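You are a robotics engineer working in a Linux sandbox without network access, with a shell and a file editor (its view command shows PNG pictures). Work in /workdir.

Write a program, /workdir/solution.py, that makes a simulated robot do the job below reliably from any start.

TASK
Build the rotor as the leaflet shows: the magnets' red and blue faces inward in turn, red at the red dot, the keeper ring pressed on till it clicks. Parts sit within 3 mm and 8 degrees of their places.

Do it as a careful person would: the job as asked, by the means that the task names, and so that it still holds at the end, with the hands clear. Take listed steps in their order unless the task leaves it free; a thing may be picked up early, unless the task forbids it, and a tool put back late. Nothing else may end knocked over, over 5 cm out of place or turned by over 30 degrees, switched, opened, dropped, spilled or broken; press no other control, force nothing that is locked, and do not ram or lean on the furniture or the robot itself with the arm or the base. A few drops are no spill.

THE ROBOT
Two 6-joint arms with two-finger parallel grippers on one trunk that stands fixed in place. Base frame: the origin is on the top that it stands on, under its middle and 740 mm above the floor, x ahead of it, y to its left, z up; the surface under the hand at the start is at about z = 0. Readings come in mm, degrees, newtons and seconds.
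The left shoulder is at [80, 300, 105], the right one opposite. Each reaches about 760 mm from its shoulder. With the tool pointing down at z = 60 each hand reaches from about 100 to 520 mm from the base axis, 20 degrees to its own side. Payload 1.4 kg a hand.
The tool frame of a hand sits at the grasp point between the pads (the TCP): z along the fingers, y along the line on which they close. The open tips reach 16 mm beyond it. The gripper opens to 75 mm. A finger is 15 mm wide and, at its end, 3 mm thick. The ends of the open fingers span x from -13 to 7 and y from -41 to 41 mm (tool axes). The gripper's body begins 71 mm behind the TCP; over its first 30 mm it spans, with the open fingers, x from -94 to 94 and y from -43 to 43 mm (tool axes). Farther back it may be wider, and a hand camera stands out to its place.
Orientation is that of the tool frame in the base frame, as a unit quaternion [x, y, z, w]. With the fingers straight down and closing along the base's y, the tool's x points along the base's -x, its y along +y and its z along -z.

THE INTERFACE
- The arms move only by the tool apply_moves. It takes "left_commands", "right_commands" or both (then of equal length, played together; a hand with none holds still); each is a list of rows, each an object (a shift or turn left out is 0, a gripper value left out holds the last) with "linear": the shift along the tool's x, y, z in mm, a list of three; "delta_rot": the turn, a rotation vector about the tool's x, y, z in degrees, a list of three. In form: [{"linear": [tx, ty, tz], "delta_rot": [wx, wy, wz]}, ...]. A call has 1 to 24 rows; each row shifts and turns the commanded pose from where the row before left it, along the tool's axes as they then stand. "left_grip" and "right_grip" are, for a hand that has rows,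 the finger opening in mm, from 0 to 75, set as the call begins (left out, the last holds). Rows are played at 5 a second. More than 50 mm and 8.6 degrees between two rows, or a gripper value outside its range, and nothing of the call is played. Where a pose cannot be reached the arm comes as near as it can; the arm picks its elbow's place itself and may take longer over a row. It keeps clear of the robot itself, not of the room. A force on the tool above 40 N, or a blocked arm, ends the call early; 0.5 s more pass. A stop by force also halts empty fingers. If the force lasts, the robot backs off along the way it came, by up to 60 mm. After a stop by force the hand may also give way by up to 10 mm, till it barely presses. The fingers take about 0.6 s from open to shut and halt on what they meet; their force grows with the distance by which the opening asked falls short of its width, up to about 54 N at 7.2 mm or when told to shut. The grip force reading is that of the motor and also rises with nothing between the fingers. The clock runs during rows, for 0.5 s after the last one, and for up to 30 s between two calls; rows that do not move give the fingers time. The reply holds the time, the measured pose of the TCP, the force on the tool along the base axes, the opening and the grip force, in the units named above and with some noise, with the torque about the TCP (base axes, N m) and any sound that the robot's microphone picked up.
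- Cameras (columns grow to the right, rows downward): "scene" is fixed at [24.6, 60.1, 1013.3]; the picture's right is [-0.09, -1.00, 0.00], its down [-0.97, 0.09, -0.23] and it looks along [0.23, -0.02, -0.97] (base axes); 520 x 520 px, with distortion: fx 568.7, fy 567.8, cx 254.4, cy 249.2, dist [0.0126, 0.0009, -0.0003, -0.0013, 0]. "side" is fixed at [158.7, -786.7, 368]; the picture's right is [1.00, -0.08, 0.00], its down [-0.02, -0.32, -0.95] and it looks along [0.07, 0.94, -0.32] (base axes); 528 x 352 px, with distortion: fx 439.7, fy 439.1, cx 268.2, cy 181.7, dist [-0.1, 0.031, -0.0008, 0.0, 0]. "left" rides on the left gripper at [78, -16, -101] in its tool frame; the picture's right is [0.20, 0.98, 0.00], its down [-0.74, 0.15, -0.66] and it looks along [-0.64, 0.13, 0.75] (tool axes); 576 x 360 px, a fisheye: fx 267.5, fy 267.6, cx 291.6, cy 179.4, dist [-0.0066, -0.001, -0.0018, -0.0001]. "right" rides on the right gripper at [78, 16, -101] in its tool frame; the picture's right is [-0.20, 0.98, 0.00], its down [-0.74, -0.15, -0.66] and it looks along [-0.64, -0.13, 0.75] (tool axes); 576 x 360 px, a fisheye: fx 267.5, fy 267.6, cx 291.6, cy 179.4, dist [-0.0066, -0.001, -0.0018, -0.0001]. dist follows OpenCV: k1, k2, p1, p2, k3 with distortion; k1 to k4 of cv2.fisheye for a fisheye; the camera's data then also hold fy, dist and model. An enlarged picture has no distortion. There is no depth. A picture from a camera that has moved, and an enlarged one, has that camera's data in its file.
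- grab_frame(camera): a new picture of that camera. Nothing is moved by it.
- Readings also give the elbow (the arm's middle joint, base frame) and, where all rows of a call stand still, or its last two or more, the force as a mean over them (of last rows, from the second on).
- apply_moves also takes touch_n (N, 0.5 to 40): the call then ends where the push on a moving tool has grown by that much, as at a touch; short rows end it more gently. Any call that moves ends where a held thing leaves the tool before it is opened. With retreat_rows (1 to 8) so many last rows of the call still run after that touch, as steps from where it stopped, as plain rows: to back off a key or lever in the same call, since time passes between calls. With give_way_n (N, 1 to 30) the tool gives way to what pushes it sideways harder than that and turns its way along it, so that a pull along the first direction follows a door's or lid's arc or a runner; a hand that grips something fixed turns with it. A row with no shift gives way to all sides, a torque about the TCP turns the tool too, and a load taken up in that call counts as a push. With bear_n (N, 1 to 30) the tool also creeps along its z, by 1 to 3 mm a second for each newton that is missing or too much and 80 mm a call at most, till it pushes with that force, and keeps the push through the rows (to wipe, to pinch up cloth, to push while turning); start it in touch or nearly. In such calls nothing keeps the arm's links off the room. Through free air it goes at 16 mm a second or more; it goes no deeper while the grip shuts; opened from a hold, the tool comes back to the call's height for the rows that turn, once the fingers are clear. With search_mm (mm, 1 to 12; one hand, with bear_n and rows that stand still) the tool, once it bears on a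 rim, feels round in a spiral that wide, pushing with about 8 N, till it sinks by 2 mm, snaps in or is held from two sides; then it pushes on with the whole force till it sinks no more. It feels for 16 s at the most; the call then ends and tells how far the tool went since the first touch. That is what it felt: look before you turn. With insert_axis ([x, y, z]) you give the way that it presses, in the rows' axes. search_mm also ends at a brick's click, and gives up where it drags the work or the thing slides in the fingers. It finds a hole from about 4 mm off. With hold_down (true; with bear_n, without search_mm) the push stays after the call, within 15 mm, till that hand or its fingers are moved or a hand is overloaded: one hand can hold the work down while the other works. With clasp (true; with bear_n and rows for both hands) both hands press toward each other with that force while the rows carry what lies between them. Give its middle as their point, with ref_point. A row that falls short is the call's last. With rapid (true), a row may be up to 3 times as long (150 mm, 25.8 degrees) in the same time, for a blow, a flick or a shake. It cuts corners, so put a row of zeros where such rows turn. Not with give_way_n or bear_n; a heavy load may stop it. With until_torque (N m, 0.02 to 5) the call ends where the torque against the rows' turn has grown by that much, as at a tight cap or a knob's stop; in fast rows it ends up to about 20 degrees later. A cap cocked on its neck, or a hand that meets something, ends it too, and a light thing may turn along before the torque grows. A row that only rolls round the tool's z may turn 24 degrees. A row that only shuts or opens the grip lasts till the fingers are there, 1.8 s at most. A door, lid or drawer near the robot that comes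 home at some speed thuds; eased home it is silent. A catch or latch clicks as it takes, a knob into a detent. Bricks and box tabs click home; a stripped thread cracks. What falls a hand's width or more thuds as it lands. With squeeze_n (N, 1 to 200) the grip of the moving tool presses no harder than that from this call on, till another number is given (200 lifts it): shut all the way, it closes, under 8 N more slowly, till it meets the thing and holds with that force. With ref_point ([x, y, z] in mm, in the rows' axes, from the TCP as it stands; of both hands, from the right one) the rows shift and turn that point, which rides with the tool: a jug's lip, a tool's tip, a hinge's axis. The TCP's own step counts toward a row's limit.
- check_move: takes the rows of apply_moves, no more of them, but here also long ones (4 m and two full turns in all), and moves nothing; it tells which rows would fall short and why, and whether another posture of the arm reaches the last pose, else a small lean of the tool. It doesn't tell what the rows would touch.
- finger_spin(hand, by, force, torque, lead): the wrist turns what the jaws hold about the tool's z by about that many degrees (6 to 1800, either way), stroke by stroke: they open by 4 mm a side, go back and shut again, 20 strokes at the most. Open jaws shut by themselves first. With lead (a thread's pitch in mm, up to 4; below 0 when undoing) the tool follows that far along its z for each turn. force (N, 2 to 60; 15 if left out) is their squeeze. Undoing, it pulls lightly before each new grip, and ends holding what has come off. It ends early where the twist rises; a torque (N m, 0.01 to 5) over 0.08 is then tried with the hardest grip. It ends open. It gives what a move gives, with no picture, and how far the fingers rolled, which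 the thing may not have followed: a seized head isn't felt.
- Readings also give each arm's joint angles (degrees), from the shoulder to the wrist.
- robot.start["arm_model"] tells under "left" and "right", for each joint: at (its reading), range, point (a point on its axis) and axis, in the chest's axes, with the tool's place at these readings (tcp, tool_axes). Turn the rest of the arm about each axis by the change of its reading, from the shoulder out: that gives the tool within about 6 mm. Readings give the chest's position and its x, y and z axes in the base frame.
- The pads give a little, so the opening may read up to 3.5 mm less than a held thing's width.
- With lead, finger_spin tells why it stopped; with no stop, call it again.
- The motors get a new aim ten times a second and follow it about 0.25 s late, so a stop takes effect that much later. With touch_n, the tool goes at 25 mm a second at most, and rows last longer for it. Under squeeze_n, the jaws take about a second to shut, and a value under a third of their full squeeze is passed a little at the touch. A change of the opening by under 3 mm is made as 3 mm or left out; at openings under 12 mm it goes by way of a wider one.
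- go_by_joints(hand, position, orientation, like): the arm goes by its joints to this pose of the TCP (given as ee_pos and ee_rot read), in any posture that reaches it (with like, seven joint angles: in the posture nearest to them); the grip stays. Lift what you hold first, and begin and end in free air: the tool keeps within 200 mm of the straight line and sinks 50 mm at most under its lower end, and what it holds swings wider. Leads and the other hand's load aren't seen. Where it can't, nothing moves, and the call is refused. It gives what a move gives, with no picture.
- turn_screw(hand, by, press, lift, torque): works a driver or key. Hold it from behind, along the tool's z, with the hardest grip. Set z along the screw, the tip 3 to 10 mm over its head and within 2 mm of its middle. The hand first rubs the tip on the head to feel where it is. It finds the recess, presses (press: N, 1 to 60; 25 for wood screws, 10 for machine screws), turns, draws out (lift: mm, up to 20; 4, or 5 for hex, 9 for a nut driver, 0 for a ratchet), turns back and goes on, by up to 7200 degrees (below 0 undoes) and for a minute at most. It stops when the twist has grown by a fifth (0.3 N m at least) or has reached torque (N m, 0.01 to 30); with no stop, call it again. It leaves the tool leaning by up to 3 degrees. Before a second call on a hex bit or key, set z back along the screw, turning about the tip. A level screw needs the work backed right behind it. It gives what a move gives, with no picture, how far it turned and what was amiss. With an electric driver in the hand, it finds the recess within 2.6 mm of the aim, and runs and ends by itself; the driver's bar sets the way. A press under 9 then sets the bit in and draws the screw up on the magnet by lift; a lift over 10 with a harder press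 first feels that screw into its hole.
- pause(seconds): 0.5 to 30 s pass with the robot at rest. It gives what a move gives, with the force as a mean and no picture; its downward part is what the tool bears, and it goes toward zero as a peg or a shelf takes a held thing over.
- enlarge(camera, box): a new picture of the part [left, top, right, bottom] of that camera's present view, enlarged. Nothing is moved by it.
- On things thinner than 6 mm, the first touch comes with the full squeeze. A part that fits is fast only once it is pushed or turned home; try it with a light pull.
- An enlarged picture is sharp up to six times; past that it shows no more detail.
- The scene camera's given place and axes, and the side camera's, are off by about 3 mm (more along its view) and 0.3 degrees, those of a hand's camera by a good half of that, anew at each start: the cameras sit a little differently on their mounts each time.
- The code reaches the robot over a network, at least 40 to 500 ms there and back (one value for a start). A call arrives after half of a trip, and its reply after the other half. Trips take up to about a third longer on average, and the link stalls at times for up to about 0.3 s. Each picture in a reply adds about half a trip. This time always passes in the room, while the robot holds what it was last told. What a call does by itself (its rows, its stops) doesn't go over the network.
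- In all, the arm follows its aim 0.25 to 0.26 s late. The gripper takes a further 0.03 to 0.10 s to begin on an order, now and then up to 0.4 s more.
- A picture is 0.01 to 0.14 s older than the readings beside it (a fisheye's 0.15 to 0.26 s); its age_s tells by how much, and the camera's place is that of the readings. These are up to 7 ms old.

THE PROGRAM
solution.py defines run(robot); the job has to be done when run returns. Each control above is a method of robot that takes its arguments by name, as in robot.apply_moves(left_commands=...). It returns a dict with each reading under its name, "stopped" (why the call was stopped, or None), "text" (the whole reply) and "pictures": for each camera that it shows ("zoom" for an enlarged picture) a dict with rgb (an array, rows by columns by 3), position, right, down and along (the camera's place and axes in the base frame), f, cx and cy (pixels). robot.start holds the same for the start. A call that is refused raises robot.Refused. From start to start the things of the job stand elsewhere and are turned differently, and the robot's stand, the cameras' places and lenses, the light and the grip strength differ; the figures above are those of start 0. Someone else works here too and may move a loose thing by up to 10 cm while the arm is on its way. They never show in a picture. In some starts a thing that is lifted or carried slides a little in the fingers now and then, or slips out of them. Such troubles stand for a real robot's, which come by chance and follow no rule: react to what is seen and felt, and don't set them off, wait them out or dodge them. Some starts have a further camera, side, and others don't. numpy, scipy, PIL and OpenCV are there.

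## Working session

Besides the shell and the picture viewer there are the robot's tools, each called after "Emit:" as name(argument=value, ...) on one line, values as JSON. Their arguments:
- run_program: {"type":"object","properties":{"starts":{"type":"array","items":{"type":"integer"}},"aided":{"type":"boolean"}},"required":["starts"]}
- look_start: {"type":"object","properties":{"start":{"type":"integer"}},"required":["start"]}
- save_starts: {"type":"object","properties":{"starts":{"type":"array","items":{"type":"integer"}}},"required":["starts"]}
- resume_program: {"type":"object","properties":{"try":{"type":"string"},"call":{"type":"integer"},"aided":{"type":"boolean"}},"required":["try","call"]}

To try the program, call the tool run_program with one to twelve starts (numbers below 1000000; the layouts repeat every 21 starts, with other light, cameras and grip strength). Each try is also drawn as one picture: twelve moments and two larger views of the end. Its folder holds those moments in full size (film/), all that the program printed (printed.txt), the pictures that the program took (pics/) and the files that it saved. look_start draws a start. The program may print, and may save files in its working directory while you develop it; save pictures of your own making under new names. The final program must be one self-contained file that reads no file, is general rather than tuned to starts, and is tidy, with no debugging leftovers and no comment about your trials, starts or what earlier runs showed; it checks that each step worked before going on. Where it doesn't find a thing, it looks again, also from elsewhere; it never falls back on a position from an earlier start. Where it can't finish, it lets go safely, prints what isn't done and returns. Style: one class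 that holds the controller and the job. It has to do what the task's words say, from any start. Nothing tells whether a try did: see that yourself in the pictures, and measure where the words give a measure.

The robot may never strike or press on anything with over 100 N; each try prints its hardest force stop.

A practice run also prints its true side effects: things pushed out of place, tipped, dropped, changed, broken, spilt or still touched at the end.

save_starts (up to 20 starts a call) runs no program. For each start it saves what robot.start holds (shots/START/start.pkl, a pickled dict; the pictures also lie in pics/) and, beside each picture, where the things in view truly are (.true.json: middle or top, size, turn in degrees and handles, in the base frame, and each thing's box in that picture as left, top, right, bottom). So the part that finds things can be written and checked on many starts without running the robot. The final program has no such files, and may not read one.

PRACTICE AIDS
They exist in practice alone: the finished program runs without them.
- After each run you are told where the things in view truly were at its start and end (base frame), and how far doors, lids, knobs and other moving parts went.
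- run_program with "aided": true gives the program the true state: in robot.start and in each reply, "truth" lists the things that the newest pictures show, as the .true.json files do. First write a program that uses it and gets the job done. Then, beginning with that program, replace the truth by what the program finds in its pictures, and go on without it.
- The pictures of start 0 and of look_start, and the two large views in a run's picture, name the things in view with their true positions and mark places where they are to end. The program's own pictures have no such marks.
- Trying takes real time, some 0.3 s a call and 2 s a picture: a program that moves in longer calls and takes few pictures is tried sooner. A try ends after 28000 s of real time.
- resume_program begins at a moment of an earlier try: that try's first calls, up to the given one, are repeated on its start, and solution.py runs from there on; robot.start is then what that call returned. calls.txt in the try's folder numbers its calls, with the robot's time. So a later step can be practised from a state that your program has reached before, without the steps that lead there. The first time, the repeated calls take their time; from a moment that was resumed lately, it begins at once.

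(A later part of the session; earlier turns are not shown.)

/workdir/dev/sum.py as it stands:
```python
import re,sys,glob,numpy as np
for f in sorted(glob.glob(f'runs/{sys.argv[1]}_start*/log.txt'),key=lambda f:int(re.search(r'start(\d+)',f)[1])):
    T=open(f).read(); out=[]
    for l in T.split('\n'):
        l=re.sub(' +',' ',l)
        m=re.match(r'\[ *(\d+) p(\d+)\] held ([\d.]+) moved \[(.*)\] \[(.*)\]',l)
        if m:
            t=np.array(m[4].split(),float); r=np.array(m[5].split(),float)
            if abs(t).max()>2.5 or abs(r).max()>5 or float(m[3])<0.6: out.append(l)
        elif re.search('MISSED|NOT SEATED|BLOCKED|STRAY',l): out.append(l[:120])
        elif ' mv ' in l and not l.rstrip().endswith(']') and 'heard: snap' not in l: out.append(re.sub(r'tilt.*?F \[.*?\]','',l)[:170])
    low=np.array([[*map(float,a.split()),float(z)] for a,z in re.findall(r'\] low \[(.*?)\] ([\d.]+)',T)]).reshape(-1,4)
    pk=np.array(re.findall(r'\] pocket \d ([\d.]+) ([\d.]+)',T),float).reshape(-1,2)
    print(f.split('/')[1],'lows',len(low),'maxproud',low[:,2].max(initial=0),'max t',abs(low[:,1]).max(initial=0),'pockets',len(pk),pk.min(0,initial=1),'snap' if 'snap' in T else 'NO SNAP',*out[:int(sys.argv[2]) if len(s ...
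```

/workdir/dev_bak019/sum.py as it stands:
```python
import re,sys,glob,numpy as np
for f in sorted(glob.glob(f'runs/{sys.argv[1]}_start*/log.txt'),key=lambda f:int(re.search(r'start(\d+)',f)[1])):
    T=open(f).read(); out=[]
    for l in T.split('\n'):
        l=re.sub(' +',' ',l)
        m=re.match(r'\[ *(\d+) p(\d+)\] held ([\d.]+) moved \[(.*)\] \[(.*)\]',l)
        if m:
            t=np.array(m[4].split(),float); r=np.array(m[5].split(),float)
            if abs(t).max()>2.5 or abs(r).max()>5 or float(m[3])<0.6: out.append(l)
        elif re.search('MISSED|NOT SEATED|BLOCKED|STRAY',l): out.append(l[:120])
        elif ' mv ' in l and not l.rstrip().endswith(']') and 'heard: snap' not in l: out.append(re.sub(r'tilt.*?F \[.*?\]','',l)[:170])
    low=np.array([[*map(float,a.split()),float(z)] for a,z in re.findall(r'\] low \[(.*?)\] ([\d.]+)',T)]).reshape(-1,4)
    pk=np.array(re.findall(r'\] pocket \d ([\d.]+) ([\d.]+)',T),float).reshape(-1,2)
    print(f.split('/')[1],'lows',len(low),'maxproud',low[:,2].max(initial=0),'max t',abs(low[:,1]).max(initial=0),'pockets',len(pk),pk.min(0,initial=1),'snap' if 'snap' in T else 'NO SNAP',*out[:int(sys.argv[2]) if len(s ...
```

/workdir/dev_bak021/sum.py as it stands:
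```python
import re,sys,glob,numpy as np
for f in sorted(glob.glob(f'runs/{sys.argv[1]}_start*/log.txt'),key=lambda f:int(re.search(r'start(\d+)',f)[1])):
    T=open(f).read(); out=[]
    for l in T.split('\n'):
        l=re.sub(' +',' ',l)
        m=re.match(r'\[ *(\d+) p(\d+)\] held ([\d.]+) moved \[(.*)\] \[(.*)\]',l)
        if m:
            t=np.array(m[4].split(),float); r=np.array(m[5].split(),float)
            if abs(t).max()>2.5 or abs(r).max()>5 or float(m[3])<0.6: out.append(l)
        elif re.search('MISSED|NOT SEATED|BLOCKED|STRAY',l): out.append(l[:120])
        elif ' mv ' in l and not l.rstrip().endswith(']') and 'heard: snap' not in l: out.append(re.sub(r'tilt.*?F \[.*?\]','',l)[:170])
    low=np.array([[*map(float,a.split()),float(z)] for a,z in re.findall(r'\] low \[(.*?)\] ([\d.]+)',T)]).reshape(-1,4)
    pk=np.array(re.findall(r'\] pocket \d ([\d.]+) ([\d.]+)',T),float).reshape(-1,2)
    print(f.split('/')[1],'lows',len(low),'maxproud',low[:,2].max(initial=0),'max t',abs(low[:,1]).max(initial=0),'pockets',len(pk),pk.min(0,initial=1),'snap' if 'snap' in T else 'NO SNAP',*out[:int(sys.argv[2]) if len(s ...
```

Emit:
run_program(starts=[28,29,30,31,32,33,34,35,36,37,38,39])

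```text
start 28: the program ran to its end; ended at 673 s after 423 calls; force stops 0; side effects: none; picture: runs/023_start28/film.png
truly, at the start (base frame, mm): steel rotor ring middle [405.0, 254.0, 15.0], turned -159.0 degrees; rotor magnet middle [235.0, 335.0, 20.0], turned -90.0 degrees; rotor magnet middle [235.0, 295.0, 20.0], turned -90.0 degrees; rotor magnet middle [235.0, 255.0, 20.0], turned 90.0 degrees; rotor magnet middle [235.0, 215.0, 20.0], turned -90.0 degrees; rotor magnet middle [235.0, 175.0, 20.0], turned 90.0 degrees; rotor magnet middle [235.0, -115.0, 20.0], turned 90.0 degrees; rotor magnet middle [235.0, -155.0, 20.0], turned 90.0 degrees; rotor magnet middle [235.0, -195.0, 20.0], turned -90.0 degrees; rotor magnet middle [235.0, -235.0, 20.0], turned 90.0 degrees; rotor magnet middle [235.0, -275.0, 20.0], turned -90.0 degrees; keeper ring middle [393.0, -185.0, 6.0], turned 82.0 degrees; leaflet middle [637.0, 61.0, 133.0], turned -79.0 degrees
truly, at the end (base frame, mm): steel rotor ring middle [320.0, 30.0, 25.0], turned 166.0 degrees; rotor magnet middle [358.0, 58.0, 25.0], turned 126.0 degrees; rotor magnet middle [306.0, 75.0, 25.0], turned -162.0 degrees; rotor magnet middle [335.0, 75.0, 25.0], turned -18.0 degrees; rotor magnet middle [367.0, 30.0, 25.0], turned -90.0 degrees; rotor magnet middle [282.0, 58.0, 25.0], turned 55.0 degrees; rotor magnet middle [358.0, 2.0, 25.0], turned 55.0 degrees; rotor magnet middle [306.0, -15.0, 25.0], turned -18.0 degrees; rotor magnet middle [273.0, 30.0, 25.0], turned -90.0 degrees; rotor magnet middle [282.0, 2.0, 25.0], turned 126.0 degrees; rotor magnet middle [335.0, -15.0, 25.0], turned -162.0 degrees; keeper ring middle [320.0, 30.0, 40.0], turned 100.0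 degrees; long axle middle [235.0, -965.0, 101.0], turned -90.0 degrees
The rotor is built.

start 29: the program ran to its end; ended at 557 s after 421 calls; force stops 0; side effects: none; picture: runs/023_start29/film.png
truly, at the start (base frame, mm): steel rotor ring middle [388.0, 207.0, 15.0], turned 104.0 degrees; rotor magnet middle [235.0, 285.0, 20.0], turned -90.0 degrees; rotor magnet middle [235.0, 245.0, 20.0], turned -90.0 degrees; rotor magnet middle [235.0, 205.0, 20.0], turned 90.0 degrees; rotor magnet middle [235.0, 165.0, 20.0], turned -90.0 degrees; rotor magnet middle [235.0, 125.0, 20.0], turned 90.0 degrees; rotor magnet middle [235.0, -165.0, 20.0], turned 90.0 degrees; rotor magnet middle [235.0, -205.0, 20.0], turned 90.0 degrees; rotor magnet middle [235.0, -245.0, 20.0], turned -90.0 degrees; rotor magnet middle [235.0, -285.0, 20.0], turned 90.0 degrees; rotor magnet middle [235.0, -325.0, 20.0], turned -90.0 degrees; keeper ring middle [356.0, -275.0, 6.0], turned 137.0 degrees; leaflet middle [577.0, -160.0, 133.0], turned -91.0 degrees
truly, at the end (base frame, mm): steel rotor ring middle [320.0, -20.0, 25.0], turned 78.0 degrees; rotor magnet middle [306.0, 25.0, 25.0], turned -162.0 degrees; rotor magnet middle [334.0, -65.0, 25.0], turned -162.0 degrees; rotor magnet middle [282.0, -48.0, 25.0], turned 126.0 degrees; rotor magnet middle [335.0, 25.0, 25.0], turned -18.0 degrees; rotor magnet middle [282.0, 8.0, 25.0], turned 54.0 degrees; rotor magnet middle [358.0, -48.0, 25.0], turned 54.0 degrees; rotor magnet middle [305.0, -65.0, 25.0], turned -18.0 degrees; rotor magnet middle [273.0, -20.0, 25.0], turned -90.0 degrees; rotor magnet middle [358.0, 7.0, 25.0], turned 126.0 degrees; rotor magnet middle [367.0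, -20.0, 25.0], turned -90.0 degrees; keeper ring middle [320.0, -20.0, 40.0], turned 167.0 degrees
The rotor is built.

start 30: the program ran to its end; ended at 518 s after 389 calls; force stops 0; side effects: none; picture: runs/023_start30/film.png
truly, at the start (base frame, mm): steel rotor ring middle [366.0, 214.0, 15.0], turned 46.0 degrees; rotor magnet middle [235.0, 335.0, 20.0], turned -90.0 degrees; rotor magnet middle [235.0, 295.0, 20.0], turned -90.0 degrees; rotor magnet middle [235.0, 255.0, 20.0], turned 90.0 degrees; rotor magnet middle [235.0, 215.0, 20.0], turned -90.0 degrees; rotor magnet middle [235.0, 175.0, 20.0], turned 90.0 degrees; rotor magnet middle [235.0, -115.0, 20.0], turned 90.0 degrees; rotor magnet middle [235.0, -155.0, 20.0], turned 90.0 degrees; rotor magnet middle [235.0, -195.0, 20.0], turned -90.0 degrees; rotor magnet middle [235.0, -235.0, 20.0], turned 90.0 degrees; rotor magnet middle [235.0, -275.0, 20.0], turned -90.0 degrees; keeper ring middle [405.0, -187.0, 6.0], turned -60.0 degrees; leaflet middle [615.0, -102.0, 133.0], turned -91.0 degrees
truly, at the end (base frame, mm): steel rotor ring middle [320.0, 30.0, 25.0], turned 21.0 degrees; rotor magnet middle [358.0, 58.0, 25.0], turned 126.0 degrees; rotor magnet middle [305.0, 75.0, 25.0], turned -162.0 degrees; rotor magnet middle [335.0, 75.0, 25.0], turned -18.0 degrees; rotor magnet middle [367.0, 30.0, 25.0], turned -90.0 degrees; rotor magnet middle [282.0, 58.0, 25.0], turned 54.0 degrees; rotor magnet middle [358.0, 3.0, 25.0], turned 54.0 degrees; rotor magnet middle [305.0, -15.0, 25.0], turned -17.0 degrees; rotor magnet middle [273.0, 30.0, 25.0], turned -90.0 degrees; rotor magnet middle [281.0, 2.0, 25.0], turned 126.0 degrees; rotor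 magnet middle [334.0, -15.0, 25.0], turned -161.0 degrees; keeper ring middle [320.0, 30.0, 40.0], turned -43.0 degrees; long axle middle [235.0, -965.0, 101.0], turned -90.0 degrees
The rotor is built.

start 31: the program ran to its end; ended at 547 s after 368 calls; force stops 0; side effects: none; picture: runs/023_start31/film.png
truly, at the start (base frame, mm): steel rotor ring middle [357.0, 211.0, 15.0], turned 132.0 degrees; rotor magnet middle [235.0, 335.0, 20.0], turned -90.0 degrees; rotor magnet middle [235.0, 295.0, 20.0], turned -90.0 degrees; rotor magnet middle [235.0, 255.0, 20.0], turned 90.0 degrees; rotor magnet middle [235.0, 215.0, 20.0], turned -90.0 degrees; rotor magnet middle [235.0, 175.0, 20.0], turned 90.0 degrees; rotor magnet middle [235.0, -115.0, 20.0], turned 90.0 degrees; rotor magnet middle [235.0, -155.0, 20.0], turned 90.0 degrees; rotor magnet middle [235.0, -195.0, 20.0], turned -90.0 degrees; rotor magnet middle [235.0, -235.0, 20.0], turned 90.0 degrees; rotor magnet middle [235.0, -275.0, 20.0], turned -90.0 degrees; keeper ring middle [372.0, -178.0, 6.0], turned 133.0 degrees; leaflet middle [642.0, 12.0, 133.0], turned -86.0 degrees
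truly, at the end (base frame, mm): steel rotor ring middle [320.0, 30.0, 25.0], turned 106.0 degrees; rotor magnet middle [358.0, 58.0, 25.0], turned 126.0 degrees; rotor magnet middle [305.0, 75.0, 25.0], turned -161.0 degrees; rotor magnet middle [335.0, 75.0, 25.0], turned -18.0 degrees; rotor magnet middle [367.0, 30.0, 25.0], turned -90.0 degrees; rotor magnet middle [282.0, 58.0, 25.0], turned 54.0 degrees; rotor magnet middle [358.0, 3.0, 25.0], turned 54.0 degrees; rotor magnet middle [306.0, -15.0, 25.0], turned -18.0 degrees; rotor magnet middle [282.0, 3.0, 25.0], turned 126.0 degrees; rotor magnet middle [334.0, -15.0, 25.0], turned -161.0 degrees; keeper ring middle [320.0, 30.0, 40.0], turned 145.0 degrees; long axle middle [235.0, -965.0, 101.0], turned -90.0 degrees
The rotor is built.

start 32: the program ran to its end; ended at 603 s after 389 calls; force stops 0; side effects: none; picture: runs/023_start32/film.png
truly, at the start (base frame, mm): steel rotor ring middle [369.0, 199.0, 15.0], turned 82.0 degrees; rotor magnet middle [235.0, 335.0, 20.0], turned -90.0 degrees; rotor magnet middle [235.0, 295.0, 20.0], turned -90.0 degrees; rotor magnet middle [235.0, 255.0, 20.0], turned 90.0 degrees; rotor magnet middle [235.0, 215.0, 20.0], turned -90.0 degrees; rotor magnet middle [235.0, 175.0, 20.0], turned 90.0 degrees; rotor magnet middle [235.0, -115.0, 20.0], turned 90.0 degrees; rotor magnet middle [235.0, -155.0, 20.0], turned 90.0 degrees; rotor magnet middle [235.0, -195.0, 20.0], turned -90.0 degrees; rotor magnet middle [235.0, -235.0, 20.0], turned 90.0 degrees; rotor magnet middle [235.0, -275.0, 20.0], turned -90.0 degrees; keeper ring middle [413.0, -166.0, 6.0], turned -135.0 degrees; leaflet middle [648.0, -45.0, 133.0],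 turned -87.0 degrees
truly, at the end (base frame, mm): steel rotor ring middle [320.0, 30.0, 25.0], turned 57.0 degrees; rotor magnet middle [358.0, 2.0, 25.0], turned 53.0 degrees; rotor magnet middle [335.0, 75.0, 25.0], turned -18.0 degrees; rotor magnet middle [367.0, 30.0, 25.0], turned -90.0 degrees; rotor magnet middle [282.0, 2.0, 25.0], turned 126.0 degrees; rotor magnet middle [305.0, -15.0, 25.0], turned -17.0 degrees; rotor magnet middle [273.0, 30.0, 25.0], turned -90.0 degrees; rotor magnet middle [334.0, -15.0, 25.0], turned -162.0 degrees; rotor magnet middle [358.0, 58.0, 25.0], turned 126.0 degrees; keeper ring middle [320.0, 30.0, 40.0], turned -121.0 degrees
The rotor is built.

start 33: the program crashed; ended at 505 s after 394 calls; force stops 0; side effects: none; picture: runs/023_start33/film.png
truly, at the start (base frame, mm): steel rotor ring middle [357.0, 422.0, 15.0], turned 172.0 degrees; rotor magnet middle [235.0, 435.0, 20.0], turned -90.0 degrees; rotor magnet middle [235.0, 395.0, 20.0], turned -90.0 degrees; rotor magnet middle [235.0, 355.0, 20.0], turned 90.0 degrees; rotor magnet middle [235.0, 315.0, 20.0], turned -90.0 degrees; rotor magnet middle [235.0, 275.0, 20.0], turned 90.0 degrees; rotor magnet middle [235.0, -15.0, 20.0], turned 90.0 degrees; rotor magnet middle [235.0, -55.0, 20.0], turned 90.0 degrees; rotor magnet middle [235.0, -95.0, 20.0], turned -90.0 degrees; rotor magnet middle [235.0, -135.0, 20.0], turned 90.0 degrees; rotor magnet middle [235.0, -175.0, 20.0], turned -90.0 degrees; keeper ring middle [356.0, -85.0, 6.0], turned -46.0 degrees; leaflet middle [618.0, 14.0, 133.0], turned -90.0 degrees
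truly, at the end (base frame, mm): steel rotor ring middle [320.0, 130.0, 25.0], turned 106.0 degrees; rotor magnet middle [334.0, 85.0, 25.0], turned -162.0 degrees; rotor magnet middle [282.0, 103.0, 25.0], turned 126.0 degrees; rotor magnet middle [282.0, 158.0, 25.0], turned 54.0 degrees; rotor magnet middle [335.0, 175.0, 25.0], turned -18.0 degrees; rotor magnet middle [367.0, 130.0, 25.0], turned -90.0 degrees; rotor magnet middle [305.0, 175.0, 25.0], turned -162.0 degrees; rotor magnet middle [358.0, 158.0, 25.0], turned 127.0 degrees; rotor magnet middle [273.0, 130.0, 25.0], turned -91.0 degrees; rotor magnet middle [358.0, 102.0, 25.0], turned 54.0 degrees; rotor magnet middle [306.0, 85.0, 25.0], turned -18.0 degrees; keeper ring middle [320.0, 130.0, 41.0], turned 1.0 degrees; leaflet middle [618.0, 14.0, 133.0], turned -90.0 degrees
Traceback (most recent call last):
  File "solution.py", line 1292, in run
    RotorBuilder(robot).run()
    ~~~~~~~~~~~~~~~~~~~~~~~^^
  File "solution.py", line 1199, in run
    self.persist(self.fit_keeper)
    ~~~~~~~~~~~~^^^^^^^^^^^^^^^^^
  File "solution.py", line 1176, in persist
    return step(*arguments)
  File "solution.py", line 1048, in fit_keeper
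    self.press_keeper()
    ~~~~~~~~~~~~~~~~~^^
  File "solution.py", line 1028, in press_keeper
    self.travel(arm, at_height(pose, CLEAR), 'jig', 0, alone=False)
    ~~~~~~~~~~~^^^^^^^^^^^^^^^^^^^^^^^^^^^^^^^^^^^^^^^^^^^^^^^^^^^^
  File "solution.py", line 322, in travel
    self.move(arm, target, 35.0, grip)
    ~~~~~~~~~^^^^^^^^^^^^^^^^^^^^^^^^^
  File "solution.py", line 274, in move
    return self.play({arm.name: self.route(arm, target, step)}, grip)
           ~~~~~~~~~^^^^^^^^^^^^^^^^^^^^^^^^^^^^^^^^^^^^^^^^^^^^^^^^^
  File "solution.py", line 232, in play
    self.note(self.robot.apply_moves(**call))
              ~~~~~~~~~~~~~~~~~~~~~~^^^^^^^^
  File "solution.py", line 1286, in call
    return getattr(self.r, name)(**k)
           ~~~~~~~~~~~~~~~~~~~~~^^^^^
Refused: row 1 steps farther than a row can; nothing moved

start 34: the program ran to its end; ended at 564 s after 413 calls; force stops 0; side effects: none; picture: runs/023_start34/film.png
truly, at the start (base frame, mm): steel rotor ring middle [412.0, 272.0, 15.0], turned 107.0 degrees; rotor magnet middle [235.0, 335.0, 20.0], turned -90.0 degrees; rotor magnet middle [235.0, 295.0, 20.0], turned -90.0 degrees; rotor magnet middle [235.0, 255.0, 20.0], turned 90.0 degrees; rotor magnet middle [235.0, 215.0, 20.0], turned -90.0 degrees; rotor magnet middle [235.0, 175.0, 20.0], turned 90.0 degrees; rotor magnet middle [235.0, -115.0, 20.0], turned 90.0 degrees; rotor magnet middle [235.0, -155.0, 20.0], turned 90.0 degrees; rotor magnet middle [235.0, -195.0, 20.0], turned -90.0 degrees; rotor magnet middle [235.0, -235.0, 20.0], turned 90.0 degrees; rotor magnet middle [235.0, -275.0, 20.0], turned -90.0 degrees; keeper ring middle [406.0, -172.0, 6.0], turned 68.0 degrees; leaflet middle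 [620.0, -57.0, 133.0], turned -93.0 degrees
truly, at the end (base frame, mm): steel rotor ring middle [320.0, 30.0, 25.0], turned 70.0 degrees; rotor magnet middle [358.0, 57.0, 25.0], turned 126.0 degrees; rotor magnet middle [306.0, 75.0, 25.0], turned -162.0 degrees; rotor magnet middle [334.0, 75.0, 25.0], turned -18.0 degrees; rotor magnet middle [367.0, 30.0, 25.0], turned -89.0 degrees; rotor magnet middle [282.0, 58.0, 25.0], turned 55.0 degrees; rotor magnet middle [358.0, 2.0, 25.0], turned 54.0 degrees; rotor magnet middle [305.0, -15.0, 25.0], turned -17.0 degrees; rotor magnet middle [273.0, 30.0, 25.0], turned -90.0 degrees; rotor magnet middle [282.0, 2.0, 25.0], turned 127.0 degrees; rotor magnet middle [335.0, -15.0, 25.0], turned -161.0 degrees; keeper ring middle [320.0, 30.0, 40.0], turned 83.0 degrees; long axle middle [235.0, -965.0, 101.0], turned -90.0 degrees
The rotor is built.

start 35: the program ran to its end; ended at 671 s after 401 calls; force stops 0; side effects: none; picture: runs/023_start35/film.png
truly, at the start (base frame, mm): steel rotor ring middle [379.0, 267.0, 15.0], turned -133.0 degrees; rotor magnet middle [235.0, 335.0, 20.0], turned -90.0 degrees; rotor magnet middle [235.0, 295.0, 20.0], turned -90.0 degrees; rotor magnet middle [235.0, 255.0, 20.0], turned 90.0 degrees; rotor magnet middle [235.0, 215.0, 20.0], turned -90.0 degrees; rotor magnet middle [235.0, 175.0, 20.0], turned 90.0 degrees; rotor magnet middle [235.0, -115.0, 20.0], turned 90.0 degrees; rotor magnet middle [235.0, -155.0, 20.0], turned 90.0 degrees; rotor magnet middle [235.0, -195.0, 20.0], turned -90.0 degrees; rotor magnet middle [235.0, -235.0, 20.0], turned 90.0 degrees; rotor magnet middle [235.0, -275.0, 20.0], turned -90.0 degrees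; keeper ring middle [387.0, -170.0, 6.0], turned -154.0 degrees; leaflet middle [628.0, -91.0, 133.0], turned -87.0 degrees
truly, at the end (base frame, mm): steel rotor ring middle [320.0, 30.0, 25.0], turned -170.0 degrees; rotor magnet middle [358.0, 58.0, 25.0], turned 126.0 degrees; rotor magnet middle [306.0, 75.0, 25.0], turned -162.0 degrees; rotor magnet middle [282.0, 58.0, 25.0], turned 54.0 degrees; rotor magnet middle [335.0, 75.0, 25.0], turned -18.0 degrees; rotor magnet middle [367.0, 30.0, 25.0], turned -90.0 degrees; rotor magnet middle [358.0, 2.0, 25.0], turned 54.0 degrees; rotor magnet middle [305.0, -15.0, 25.0], turned -16.0 degrees; rotor magnet middle [273.0, 30.0, 25.0], turned -90.0 degrees; rotor magnet middle [282.0, 2.0, 25.0], turned 126.0 degrees; rotor magnet middle [334.0, -15.0, 25.0], turned -162.0 degrees; keeper ring middle [320.0, 30.0, 40.0], turned -139.0 degrees
The rotor is built.

start 36: the program ran to its end; ended at 547 s after 378 calls; force stops 0; side effects: none; picture: runs/023_start36/film.png
truly, at the start (base frame, mm): steel rotor ring middle [399.0, 268.0, 15.0], turned -145.0 degrees; rotor magnet middle [235.0, 335.0, 20.0], turned -90.0 degrees; rotor magnet middle [235.0, 295.0, 20.0], turned -90.0 degrees; rotor magnet middle [235.0, 255.0, 20.0], turned 90.0 degrees; rotor magnet middle [235.0, 215.0, 20.0], turned -90.0 degrees; rotor magnet middle [235.0, 175.0, 20.0], turned 90.0 degrees; rotor magnet middle [235.0, -115.0, 20.0], turned 90.0 degrees; rotor magnet middle [235.0, -155.0, 20.0], turned 90.0 degrees; rotor magnet middle [235.0, -195.0, 20.0], turned -90.0 degrees; rotor magnet middle [235.0, -235.0, 20.0], turned 90.0 degrees; rotor magnet middle [235.0, -275.0, 20.0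], turned -90.0 degrees; keeper ring middle [393.0, -158.0, 6.0], turned -50.0 degrees; leaflet middle [628.0, -1.0, 133.0], turned -84.0 degrees
truly, at the end (base frame, mm): steel rotor ring middle [320.0, 30.0, 25.0], turned 178.0 degrees; rotor magnet middle [359.0, 58.0, 25.0], turned 126.0 degrees; rotor magnet middle [306.0, 75.0, 25.0], turned -162.0 degrees; rotor magnet middle [335.0, 75.0, 25.0], turned -18.0 degrees; rotor magnet middle [367.0, 30.0, 25.0], turned -90.0 degrees; rotor magnet middle [282.0, 58.0, 25.0], turned 55.0 degrees; rotor magnet middle [358.0, 2.0, 25.0], turned 55.0 degrees; rotor magnet middle [306.0, -15.0, 25.0], turned -18.0 degrees; rotor magnet middle [273.0, 30.0, 25.0], turned -90.0 degrees; rotor magnet middle [282.0, 2.0, 25.0], turned 126.0 degrees; rotor magnet middle [334.0, -15.0, 25.0], turned -162.0 degrees; keeper ring middle [320.0, 30.0, 40.0], turned -35.0 degrees; long axle middle [235.0, -965.0, 101.0], turned -90.0 degrees
The rotor is built.

start 37: the program ran to its end; ended at 710 s after 424 calls; force stops 0; side effects: none; picture: runs/023_start37/film.png
truly, at the start (base frame, mm): steel rotor ring middle [379.0, 251.0, 15.0], turned -97.0 degrees; rotor magnet middle [235.0, 335.0, 20.0], turned -90.0 degrees; rotor magnet middle [235.0, 295.0, 20.0], turned -90.0 degrees; rotor magnet middle [235.0, 255.0, 20.0], turned 90.0 degrees; rotor magnet middle [235.0, 215.0, 20.0], turned -90.0 degrees; rotor magnet middle [235.0, 175.0, 20.0], turned 90.0 degrees; rotor magnet middle [235.0, -115.0, 20.0], turned 90.0 degrees; rotor magnet middle [235.0, -155.0, 20.0], turned 90.0 degrees; rotor magnet middle [235.0, -195.0, 20.0], turned -90.0 degrees; rotor magnet middle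 [235.0, -235.0, 20.0], turned 90.0 degrees; rotor magnet middle [235.0, -275.0, 20.0], turned -90.0 degrees; keeper ring middle [350.0, -258.0, 6.0], turned 123.0 degrees; leaflet middle [618.0, -4.0, 133.0], turned -102.0 degrees
truly, at the end (base frame, mm): steel rotor ring middle [320.0, 30.0, 25.0], turned -130.0 degrees; rotor magnet middle [358.0, 58.0, 25.0], turned 125.0 degrees; rotor magnet middle [358.0, 2.0, 25.0], turned 54.0 degrees; rotor magnet middle [335.0, 75.0, 25.0], turned -19.0 degrees; rotor magnet middle [305.0, 75.0, 25.0], turned -163.0 degrees; rotor magnet middle [282.0, 58.0, 25.0], turned 54.0 degrees; rotor magnet middle [281.0, 2.0, 25.0], turned 126.0 degrees; rotor magnet middle [306.0, -15.0, 25.0], turned -18.0 degrees; rotor magnet middle [367.0, 30.0, 25.0], turned -91.0 degrees; rotor magnet middle [334.0, -15.0, 25.0], turned -162.0 degrees; keeper ring middle [320.0, 30.0, 40.0], turned 120.0 degrees
The rotor is built.

start 38: the program ran to its end; ended at 605 s after 410 calls; force stops 0; side effects: none; picture: runs/023_start38/film.png
truly, at the start (base frame, mm): steel rotor ring middle [404.0, 231.0, 15.0], turned 33.0 degrees; rotor magnet middle [235.0, 335.0, 20.0], turned -90.0 degrees; rotor magnet middle [235.0, 295.0, 20.0], turned -90.0 degrees; rotor magnet middle [235.0, 255.0, 20.0], turned 90.0 degrees; rotor magnet middle [235.0, 215.0, 20.0], turned -90.0 degrees; rotor magnet middle [235.0, 175.0, 20.0], turned 90.0 degrees; rotor magnet middle [235.0, -115.0, 20.0], turned 90.0 degrees; rotor magnet middle [235.0, -155.0, 20.0], turned 90.0 degrees; rotor magnet middle [235.0, -195.0, 20.0], turned -90.0 degrees; rotor magnet middle [235.0, -235.0, 20.0], turned 90.0 degrees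; rotor magnet middle [235.0, -275.0, 20.0], turned -90.0 degrees; keeper ring middle [388.0, -226.0, 6.0], turned 26.0 degrees; leaflet middle [651.0, -15.0, 133.0], turned -97.0 degrees
truly, at the end (base frame, mm): steel rotor ring middle [320.0, 30.0, 25.0], turned -9.0 degrees; rotor magnet middle [306.0, 75.0, 25.0], turned -163.0 degrees; rotor magnet middle [358.0, 58.0, 25.0], turned 126.0 degrees; rotor magnet middle [334.0, 74.0, 25.0], turned -18.0 degrees; rotor magnet middle [367.0, 30.0, 25.0], turned -90.0 degrees; rotor magnet middle [282.0, 58.0, 25.0], turned 53.0 degrees; rotor magnet middle [358.0, 2.0, 25.0], turned 54.0 degrees; rotor magnet middle [305.0, -14.0, 25.0], turned -18.0 degrees; rotor magnet middle [334.0, -15.0, 25.0], turned -163.0 degrees; rotor magnet middle [282.0, 2.0, 25.0], turned 126.0 degrees; keeper ring middle [320.0, 30.0, 40.0], turned 48.0 degrees; long axle middle [235.0, -965.0, 101.0], turned -90.0 degrees
The rotor is built.

start 39: the program ran to its end; ended at 629 s after 459 calls; force stops 0; side effects: none; picture: runs/023_start39/film.png
truly, at the start (base frame, mm): steel rotor ring middle [407.0, 242.0, 15.0], turned -79.0 degrees; rotor magnet middle [235.0, 335.0, 20.0], turned -90.0 degrees; rotor magnet middle [235.0, 295.0, 20.0], turned -90.0 degrees; rotor magnet middle [235.0, 255.0, 20.0], turned 90.0 degrees; rotor magnet middle [235.0, 215.0, 20.0], turned -90.0 degrees; rotor magnet middle [235.0, 175.0, 20.0], turned 90.0 degrees; rotor magnet middle [235.0, -115.0, 20.0], turned 90.0 degrees; rotor magnet middle [235.0, -155.0, 20.0], turned 90.0 degrees; rotor magnet middle [235.0, -195.0, 20.0], turned -90.0 degrees; rotor magnet middle [235.0, -235.0, 20.0],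 turned 90.0 degrees; rotor magnet middle [235.0, -275.0, 20.0], turned -90.0 degrees; keeper ring middle [387.0, -160.0, 6.0], turned 98.0 degrees; leaflet middle [625.0, -75.0, 133.0], turned -79.0 degrees
truly, at the end (base frame, mm): steel rotor ring middle [320.0, 30.0, 25.0], turned -112.0 degrees; rotor magnet middle [358.0, 57.0, 25.0], turned 126.0 degrees; rotor magnet middle [358.0, 2.0, 25.0], turned 54.0 degrees; rotor magnet middle [367.0, 30.0, 25.0], turned -90.0 degrees; rotor magnet middle [282.0, 58.0, 25.0], turned 54.0 degrees; rotor magnet middle [281.0, 2.0, 25.0], turned 126.0 degrees; rotor magnet middle [305.0, -15.0, 25.0], turned -18.0 degrees; rotor magnet middle [273.0, 30.0, 25.0], turned -90.0 degrees; rotor magnet middle [334.0, 75.0, 25.0], turned -17.0 degrees; rotor magnet middle [334.0, -15.0, 25.0], turned -162.0 degrees; keeper ring middle [320.0, 30.0, 40.0], turned 109.0 degrees
The rotor is built.
```

```bash
cd /workdir; python3 dev/sum.py 023 6 | cut -c1-620; tail -22 runs/023_start33/log.txt | sed 's/  */ /g' | cut -c1-170
```

```text
023_start28 | lows | 11 | maxproud | 11.0 | max t | 0.9 | pockets | 10 | [0.92 0.91] | snap
023_start29 | lows | 11 | maxproud | 12.7 | max t | 1.0 | pockets | 10 | [0.96 0.91] | snap
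023_start30 | lows | 12 | maxproud | 12.0 | max t | 0.9 | pockets | 10 | [0.96 0.85] | snap
023_start31 | lows | 11 | maxproud | 10.7 | max t | 1.1 | pockets | 10 | [0.94 0.88] | snap
023_start32 | lows | 10 | maxproud | 10.0 | max t | 0.9 | pockets | 10 | [0.92 0.91] | snap | [ 53 p12] held 0.56 moved [-0.4 -1.1 -0.1] [-0.3 0.9 0. ] | [ 58 p13] held 0.56 moved [0. 0.2 0.3] [ 0.4 0.8 -0. ] | [ 189 p45] held 0.79 moved [ 0.3 -2.2 -4.1] [-0.7 0.2 -0.2]
023_start33 | lows | 10 | maxproud | 11.4 | max t | 1.5 | pockets | 10 | [0.92 0.91] | NO SNAP | [ 67 p18] held 0.59 moved [-0.6 -0.4 -1.6] [-1.4 -0.6 -0. ] | [ 459 p129] MISSED the keeper is no longer where it was | [ 505 p136] mv r 29 tip [316.2 84.2 73.9]  !!right hand out of reach, approached as far as the arm can: row 11 (row 11: joint 4 at its end (1 is at the shoulder); short b
023_start34 | lows | 12 | maxproud | 11.2 | max t | 0.9 | pockets | 10 | [0.93 0.91] | snap
023_start35 | lows | 11 | maxproud | 18.2 | max t | 1.9 | pockets | 10 | [0.95 0.88] | snap | [ 442 p95] held 0.98 moved [ 0.5 -2.8 -0.3] [-0.3 0.1 0.1] | [ 498 p110] BLOCKED
023_start36 | lows | 11 | maxproud | 9.8 | max t | 0.9 | pockets | 10 | [0.94 0.91] | snap | [ 50 p12] held 0.57 moved [-0.5 -0.5 -1.2] [-0.6 0.6 0. ]
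023_start37 | lows | 12 | maxproud | 17.2 | max t | 3.3 | pockets | 10 | [0.94 0.91] | snap | [ 142 p28] BLOCKED
023_start38 | lows | 10 | maxproud | 9.6 | max t | 1.1 | pockets | 10 | [0.96 0.91] | snap | [ 32 p10] MISSED the ring is no longer where it was | [ 86 p19] held 0.58 moved [-0.2 0.6 -1.6] [ 1.3 -0.8 -0. ]
023_start39 | lows | 13 | maxproud | 17.7 | max t | 3.1 | pockets | 10 | [0.93 0.88] | snap | [ 248 p60] BLOCKED | [ 299 p78] BLOCKED
[ 494 p134] fit [-0.3 0.6 0.7 0.1 -0.5 -0. ] q 1.00 n 135
[ 494 p134] register [ 0.3 -0.6 -0.7] [-0.1 0.5 0. ]
[ 494 p134] line_up [1.8 0.6 2.8] True
[ 496 p134] mv r 2 tip [311.5 82.1 46.3] tilt [-0.6 -0.1] yaw 162.0 w 15.90 F [2.1, 0.7, -0.2] 
[ 496 p134] try r 0 [ 0.3 -0.3 -1.6] bias [ 0.2 -0.3 0. -0.2 0.1 0. ] fr [2.8 8.8 5.6 6.4 4.8 3.4]
[ 497 p134] mv r 2 tip [311.4 82. 46.5] tilt [-0.6 -0. ] yaw 162.1 w 15.90 F [0.2, 0.3, -0.5] 
[ 497 p134] try r 1 [ 0.2 -0.4 -1.5] bias [ 0.2 -0.4 0. -0.2 0.1 0.1] fr [2.9 9.1 5.6 6.4 4.8 3.5]
[ 497 p135] fit [-0.2 -0.1 0.4 -0. 0.1 0. ] q 0.88 n 179
[ 497 p135] held 0.88 moved [-0.2 -0.1 0.5] [-0. 0.1 0. ]
[ 497 p135] fit [ 0. 0.2 0.9 -0. -0.1 -0.1] q 1.00 n 137
[ 497 p135] register [-0. -0.2 -0.9] [0. 0.1 0.1]
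[ 497 p135] line_up [-0. -0.3 -2.1] True
[ 498 p135] mv r 5 tip [311.4 82.6 36.4] tilt [-0.3 -0.1] yaw 162.0 w 15.90 F [1.7, 3.0, 2.1] 
[ 498 p135] keeper at [-0.4 0.1 -1. ]
[ 500 p135] mv r 4 tip [311.5 82.6 36.6] tilt [-0.5 -0.4] yaw 162.2 w 24.10 F [1.2, 1.9, 0.5] 
[ 502 p135] mv r 5 tip [313.3 84. 73.2] tilt [-0. -0.5] yaw 162.2 w 24.10 F [-1.7, -4.9, -2.5] 
[ 502 p136] fit [ 0.6 -1.2 -1.1 -0.2 0.2 0. ] q 0.98 n 172
[ 502 p136] register [-0.6 1.2 1.1] [ 0.2 -0.2 -0. ]
[ 502 p136] fit [-0.1 -0.1 0.2 -0.4 0.1 0. ] q 0.94 n 226
[ 502 p136] on jig keeper [-0. 0.1 35.2] 0.36
[ 502 p136] plan press 24.00 90
[ 505 p136] mv r 29 tip [316.2 84.2 73.9] tilt [ 4.8 -0.3] yaw 101.3 w 0.00 F [-2.9, -4.0, -1.7] !!right hand out of reach, approached as far as the arm can: row 11 (row 
```

```bash
cd /workdir; tail -1 runs/023_start33/log.txt; tail -4 runs/023_start33/calls.txt | cut -c1-400; for s in 35 37 39; do echo == $s; grep -B14 BLOCKED runs/023_start$s/log.txt | grep -vE "fit \[|try " | sed 's/  */ /g' | cut -c1-130; done
```

```text
[  505 p136]   mv r 29 tip [316.2  84.2  73.9] tilt [ 4.8 -0.3] yaw 101.3 w 0.00 F [-2.9, -4.0, -1.7]  !!right hand out of reach, approached as far as the arm can: row 11 (row 11: joint 4 at its end (1 is at the shoulder); short by 2.0 mm and 3.0 degrees)
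390 500.2 s apply_moves
391 501.8 s apply_moves
392 501.9 s grab_frame
393 505.1 s apply_moves
== 35
[ 491 p107] mv r 2 tip [303.6 -12.7 69.3] tilt [0.9 0.2] yaw -17.8 w 3.80 F [-1.6, -1.0, -1.5] 
[ 491 p108] held 0.94 moved [ 0.2 0.4 -0.1] [0. 0.2 0.2]
[ 491 p109] register [-0.1 0. -0.3] [-0.2 0. 0. ]
[ 491 p109] line_up [-0.3 -0.6 -0.3] True
[ 494 p109] mv r 4 tip [303.6 -10.9 59.9] tilt [1. 0.] yaw -17.9 w 3.80 F [-0.1, 0.0, 0.5] 
[ 494 p109] mid [-3. -0.5 25.7]
[ 496 p109] mv r 3 tip [305.6 -13.6 55.6] tilt [1. 0.] yaw -18.4 w 3.80 F [1.7, 2.3, 0.9] 
[ 498 p109] mv r 7 tip [303.9 -11.7 51.9] tilt [ 1.5 -0.5] yaw -17.9 w 3.80 F [2.9, 0.5, 9.6] 
[ 498 p110] register [ 1.5 -1.6 0.5] [ 0. -0.1 -0.3]
[ 498 p110] low [-1.4 1.9 18.2] 52.34
[ 498 p110] BLOCKED
== 37
[ 135 p25] mv r 2 tip [371.1 28.6 68. ] tilt [6.7 0.4] yaw 90.0 w 3.90 F [-3.0, -3.6, -2.5] 
[ 135 p26] held 1.00 moved [-0. 0.1 -0.2] [-0.1 0. 0. ]
[ 135 p27] register [-0.4 1.3 1.5] [ 0.1 -0.2 0.1]
[ 135 p27] line_up [-0.6 0.7 2.2] True
[ 139 p27] mv r 5 tip [369.8 27.5 56.6] tilt [6.3 0.3] yaw 89.8 w 3.90 F [3.1, 2.5, 0.3] 
[ 139 p27] mid [ 3.4 1.8 24.2]
[ 140 p27] mv r 3 tip [369.4 27.1 49.9] tilt [6.3 0.8] yaw 89.9 w 3.90 F [-1.7, -1.6, 2.3] 
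[ 142 p27] mv r 5 tip [370. 27.1 49.5] tilt [6.4 0.4] yaw 89.9 w 3.90 F [1.2, 1.6, 8.3] 
[ 142 p28] register [-1.9 -1.1 0.1] [-0.2 0.1 -0. ]
[ 142 p28] low [ 5.1 3.3 17.2] 48.94
[ 142 p28] BLOCKED
== 39
[ 243 p57] mv r 2 tip [286.4 4.8 67.8] tilt [ 0.1 -0.4] yaw 126.7 w 3.80 F [-1.7, -3.1, -0.3] 
[ 243 p58] held 0.96 moved [-0.2 0.3 -0.5] [ 0.1 0.1 -0. ]
[ 243 p59] register [-0.2 -0. 0.1] [ 0.1 -0.1 0. ]
[ 243 p59] line_up [-0.6 0.6 -1. ] True
[ 245 p59] mv r 4 tip [287.3 3.9 58.2] tilt [ 0.1 -0.4] yaw 126.4 w 3.80 F [-1.1, 0.0, 0.5] 
[ 245 p59] mid [ 2.1 -0.5 24.4]
[ 246 p59] mv r 3 tip [284.4 5. 54. ] tilt [ 0.5 -0.6] yaw 126.9 w 3.80 F [3.5, 4.6, 0.6] 
[ 248 p59] mv r 6 tip [286. 4.5 50.7] tilt [ 0.6 -0.7] yaw 126.7 w 3.80 F [-0.6, 1.2, 9.3] 
[ 248 p60] register [-2. 0.5 0.8] [-0.2 0. 0.3]
[ 248 p60] low [ 0.1 2.3 17.7] 51.46
[ 248 p60] BLOCKED
--
[ 293 p75] mv r 2 tip [334.7 -12.3 67.4] tilt [-0.1 -0.7] yaw 18.5 w 3.80 F [-1.7, -2.1, -1.6] 
[ 293 p76] held 0.98 moved [0. 0.1 0.2] [-0.1 -0.1 -0. ]
[ 293 p77] register [ 0.2 -0. -0.2] [-0.1 -0.1 -0. ]
[ 293 p77] line_up [-0.7 -0.1 -0.7] True
[ 295 p77] mv r 4 tip [337.5 -10.8 60.6] tilt [ 0.4 -1.2] yaw 18.6 w 3.80 F [-0.2, 1.3, 0.7] 
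[ 295 p77] mid [ 2.6 -2.3 27.7]
[ 297 p77] mv r 4 tip [338.8 -12.5 53.6] tilt [ 0.4 -1.2] yaw 18.5 w 3.80 F [-0.7, 0.1, 0.4] 
[ 299 p77] mv r 6 tip [338.4 -10.5 49.1] tilt [ 0.9 -1.7] yaw 18.7 w 3.80 F [3.1, 3.2, 7.3] 
[ 299 p78] register [ 0.2 -1.6 0.5] [-0.1 -0. -0.2]
[ 299 p78] low [ 1.1 -3.1 16.7] 49.43
[ 299 p78] BLOCKED
```

```bash
cd /workdir; grep -B16 -A30 "held 0.79 moved" runs/023_start32/log.txt | grep -vE "try " | sed 's/  */ /g' | cut -c1-130; grep -B8 -A3 "held 0.98 moved \[ 0.5 -2.8" runs/023_start35/log.txt | grep -vE "try " | sed 's/  */ /g' | cut -c1-130
```

```text
[ 187 p44] mv l 2 tip [286.4 55.5 69. ] tilt [-1.6 0.3] yaw -126.5 w 4.00 F [1.2, -2.1, 0.3] 
[ 188 p44] mv l 2 tip [285.6 57.2 68.1] tilt [-0.8 0.8] yaw -126.9 w 4.00 F [-2.4, 1.5, -1.4] 
[ 189 p44] mv l 2 tip [286.4 56.2 67.5] tilt [-1.3 0.7] yaw -126.4 w 4.00 F [1.5, -2.0, 0.7] 
[ 189 p45] fit [ 0.2 0. -0.1 -0.1 0.2 0. ] q 0.78 n 54
[ 189 p45] fit [-0. 0.1 -0.2 -0.7 0.2 -0.2] q 0.91 n 56
[ 189 p45] fit [ 0.2 -0. -0.4 -0.7 -0.1 0.1] q 0.66 n 53
[ 189 p45] fit [ 0. -0. -0. -0.9 0.1 0.2] q 0.57 n 58
[ 189 p45] fit [-0.3 0.1 -1.1 3.5 -1. -0.1] q 0.60 n 53
[ 189 p45] fit [ 0.1 0.1 0.7 0. 0.4 -0.4] q 0.88 n 57
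[ 189 p45] fit [ 0.1 0.1 -0.1 -0.7 0.1 0.2] q 0.25 n 59
[ 189 p45] fit [-0.1 0.3 -0.5 0.9 -0.2 0. ] q 0.20 n 50
[ 189 p45] fit [-0.1 -0. -0.2 0.6 -0.3 0.1] q 0.17 n 60
[ 189 p45] fit [-0.1 0. -0.2 -0.5 -0. 0.1] q 0.12 n 25
[ 189 p45] held 0.79 moved [ 0.3 -2.2 -4.1] [-0.7 0.2 -0.2]
[ 189 p46] fit [-0.5 -0.5 -0.7 -0.1 0.1 0.1] q 1.00 n 192
[ 189 p46] register [0.5 0.5 0.7] [ 0.1 -0.1 -0.1]
[ 189 p46] line_up [-0.3 -1.6 -3.5] True
[ 192 p46] mv l 2 tip [287.2 57.9 72.6] tilt [-0.9 -0. ] yaw -126.5 w 4.00 F [-1.3, 0.5, -1.9] 
[ 192 p47] fit [-0. -0. -0.3 -0.1 -0. -0.1] q 0.92 n 53
[ 192 p47] held 0.92 moved [ 0.3 -0.3 -0.3] [-0.1 -0. -0.1]
[ 192 p48] fit [-0.3 -0.4 0.2 0.1 0. -0.2] q 1.00 n 204
[ 192 p48] register [ 0.3 0.4 -0.2] [-0.1 0. 0.2]
[ 192 p48] line_up [ 0.4 -0.4 0.4] True
[ 195 p48] mv l 4 tip [286.8 59.2 62. ] tilt [-0.6 0.3] yaw -126.3 w 4.00 F [0.4, -0.9, 1.2] 
[ 195 p48] mid [ 1.2 0.2 25. ]
[ 196 p48] mv l 3 tip [285.8 59. 57.6] tilt [-0.7 0.2] yaw -126.4 w 4.00 F [1.4, -0.8, 0.3] 
[ 198 p48] mv l 7 tip [285.4 58.5 41.8] tilt [-1.1 0.1] yaw -126.2 w 4.00 F [0.6, -0.3, 1.6] 
[ 198 p49] fit [-0.3 -0.3 0.2 0. -0.1 -0.1] q 0.99 n 169
[ 198 p49] register [ 0.3 0.3 -0.2] [-0. 0.1 0.1]
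[ 198 p49] low [ 0.5 -0.8 4.6] 41.53
[ 200 p49] mv l 4 tip [288.8 56.5 42.2] tilt [-1.5 -0.4] yaw -126.2 w 13.90 F [0.5, -0.4, 1.9] 
[ 202 p49] mv l 4 tip [289.3 56.7 72.3] tilt [-1.7 -0.4] yaw -126.2 w 13.90 F [0.2, -0.8, -1.6] 
[ 204 p49] mv l 2 tip [289.4 56.8 72.4] tilt [-1.8 -0.4] yaw -126.1 w 29.80 F [0.0, 0.2, -1.4] 
[ 204 p50] fit [ 0.2 1. -0.4 -0.1 0. 0.2] q 0.96 n 234
[ 204 p50] register [-0.2 -1. 0.4] [ 0.1 -0. -0.2]
[ 204 p51] fit [-0.2 0.1 -0.2 -0. -0.2 -0. ] q 0.91 n 34
[ 204 p51] pocket 4 0.97 0.91 [-0.2 0.4 -0.2]
[ 210 p51] mv l 28 tip [253.2 470.7 127. ] tilt [0.6 0. ] yaw 25.9 w 29.80 F [-3.2, -3.1, -2.9] 
[ 212 p51] mv l 28 tip [248.2 522.1 133.7] tilt [0.6 0.3] yaw 45.1 w 29.80 F [-3.5, -3.5, -2.3] 
[ 217 p51] mv r 22 tip [ 233.7 -116.3 69. ] tilt [0. 1.] yaw 89.7 w 24.10 F [-0.6, -1.5, -0.2] 
[ 217 p52] fit [-0.2 4.3 6.9 -0. -0.4 0. ] q 1.00 n 176
[ 217 p52] register [ 0.1 -4.3 -6.9] [ 0. 0.4 -0. ]
[ 219 p52] mv r 3 tip [ 236.7 -117.5 43.6] tilt [-0.6 0.3] yaw 89.9 w 24.10 F [1.0, -0.2, 1.1] 
[ 430 p94] register [0.1 1.6 0.9] [-0. 0.1 0.3]
[ 432 p94] mv r 2 tip [ 236.4 -194.3 42.8] tilt [ 0.1 -0.1] yaw 90.1 w 24.00 F [1.0, 2.1, 0.5] 
[ 434 p94] mv r 5 tip [ 234. -195.9 28.4] tilt [-0. 0.] yaw 90.1 w 24.00 F [-0.1, 0.1, 1.3] 
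[ 437 p94] mv r 6 tip [ 234.5 -195.2 28.4] tilt [ 0.1 -0.2] yaw 90.1 w 4.10 F [1.2, 0.4, -0.2] 
[ 440 p94] mv r 8 tip [ 235.2 -193.9 73.3] tilt [ 0.7 -0.9] yaw 90.3 w 3.80 F [-0.7, -1.4, -2.0] 
[ 442 p94] mv r 8 tip [275.1 30.7 76.7] tilt [ 0.8 -0.4] yaw 90.4 w 3.80 F [-1.2, -3.6, -1.3] 
[ 442 p95] fit [-0.1 -0.1 -0.3 -0.3 0.1 0.1] q 0.98 n 55
[ 442 p95] held 0.98 moved [ 0.5 -2.8 -0.3] [-0.3 0.1 0.1]
[ 442 p96] fit [-0.5 1.6 -0.4 -0. 0.1 0.1] q 0.95 n 174
[ 442 p96] register [ 0.5 -1.6 0.4] [ 0. -0.1 -0.1]
[ 445 p96] mv r 2 tip [278. 25.9 70.9] tilt [ 0.3 -0.2] yaw 89.5 w 3.80 F [-0.9, -0.1, 1.3] 
```

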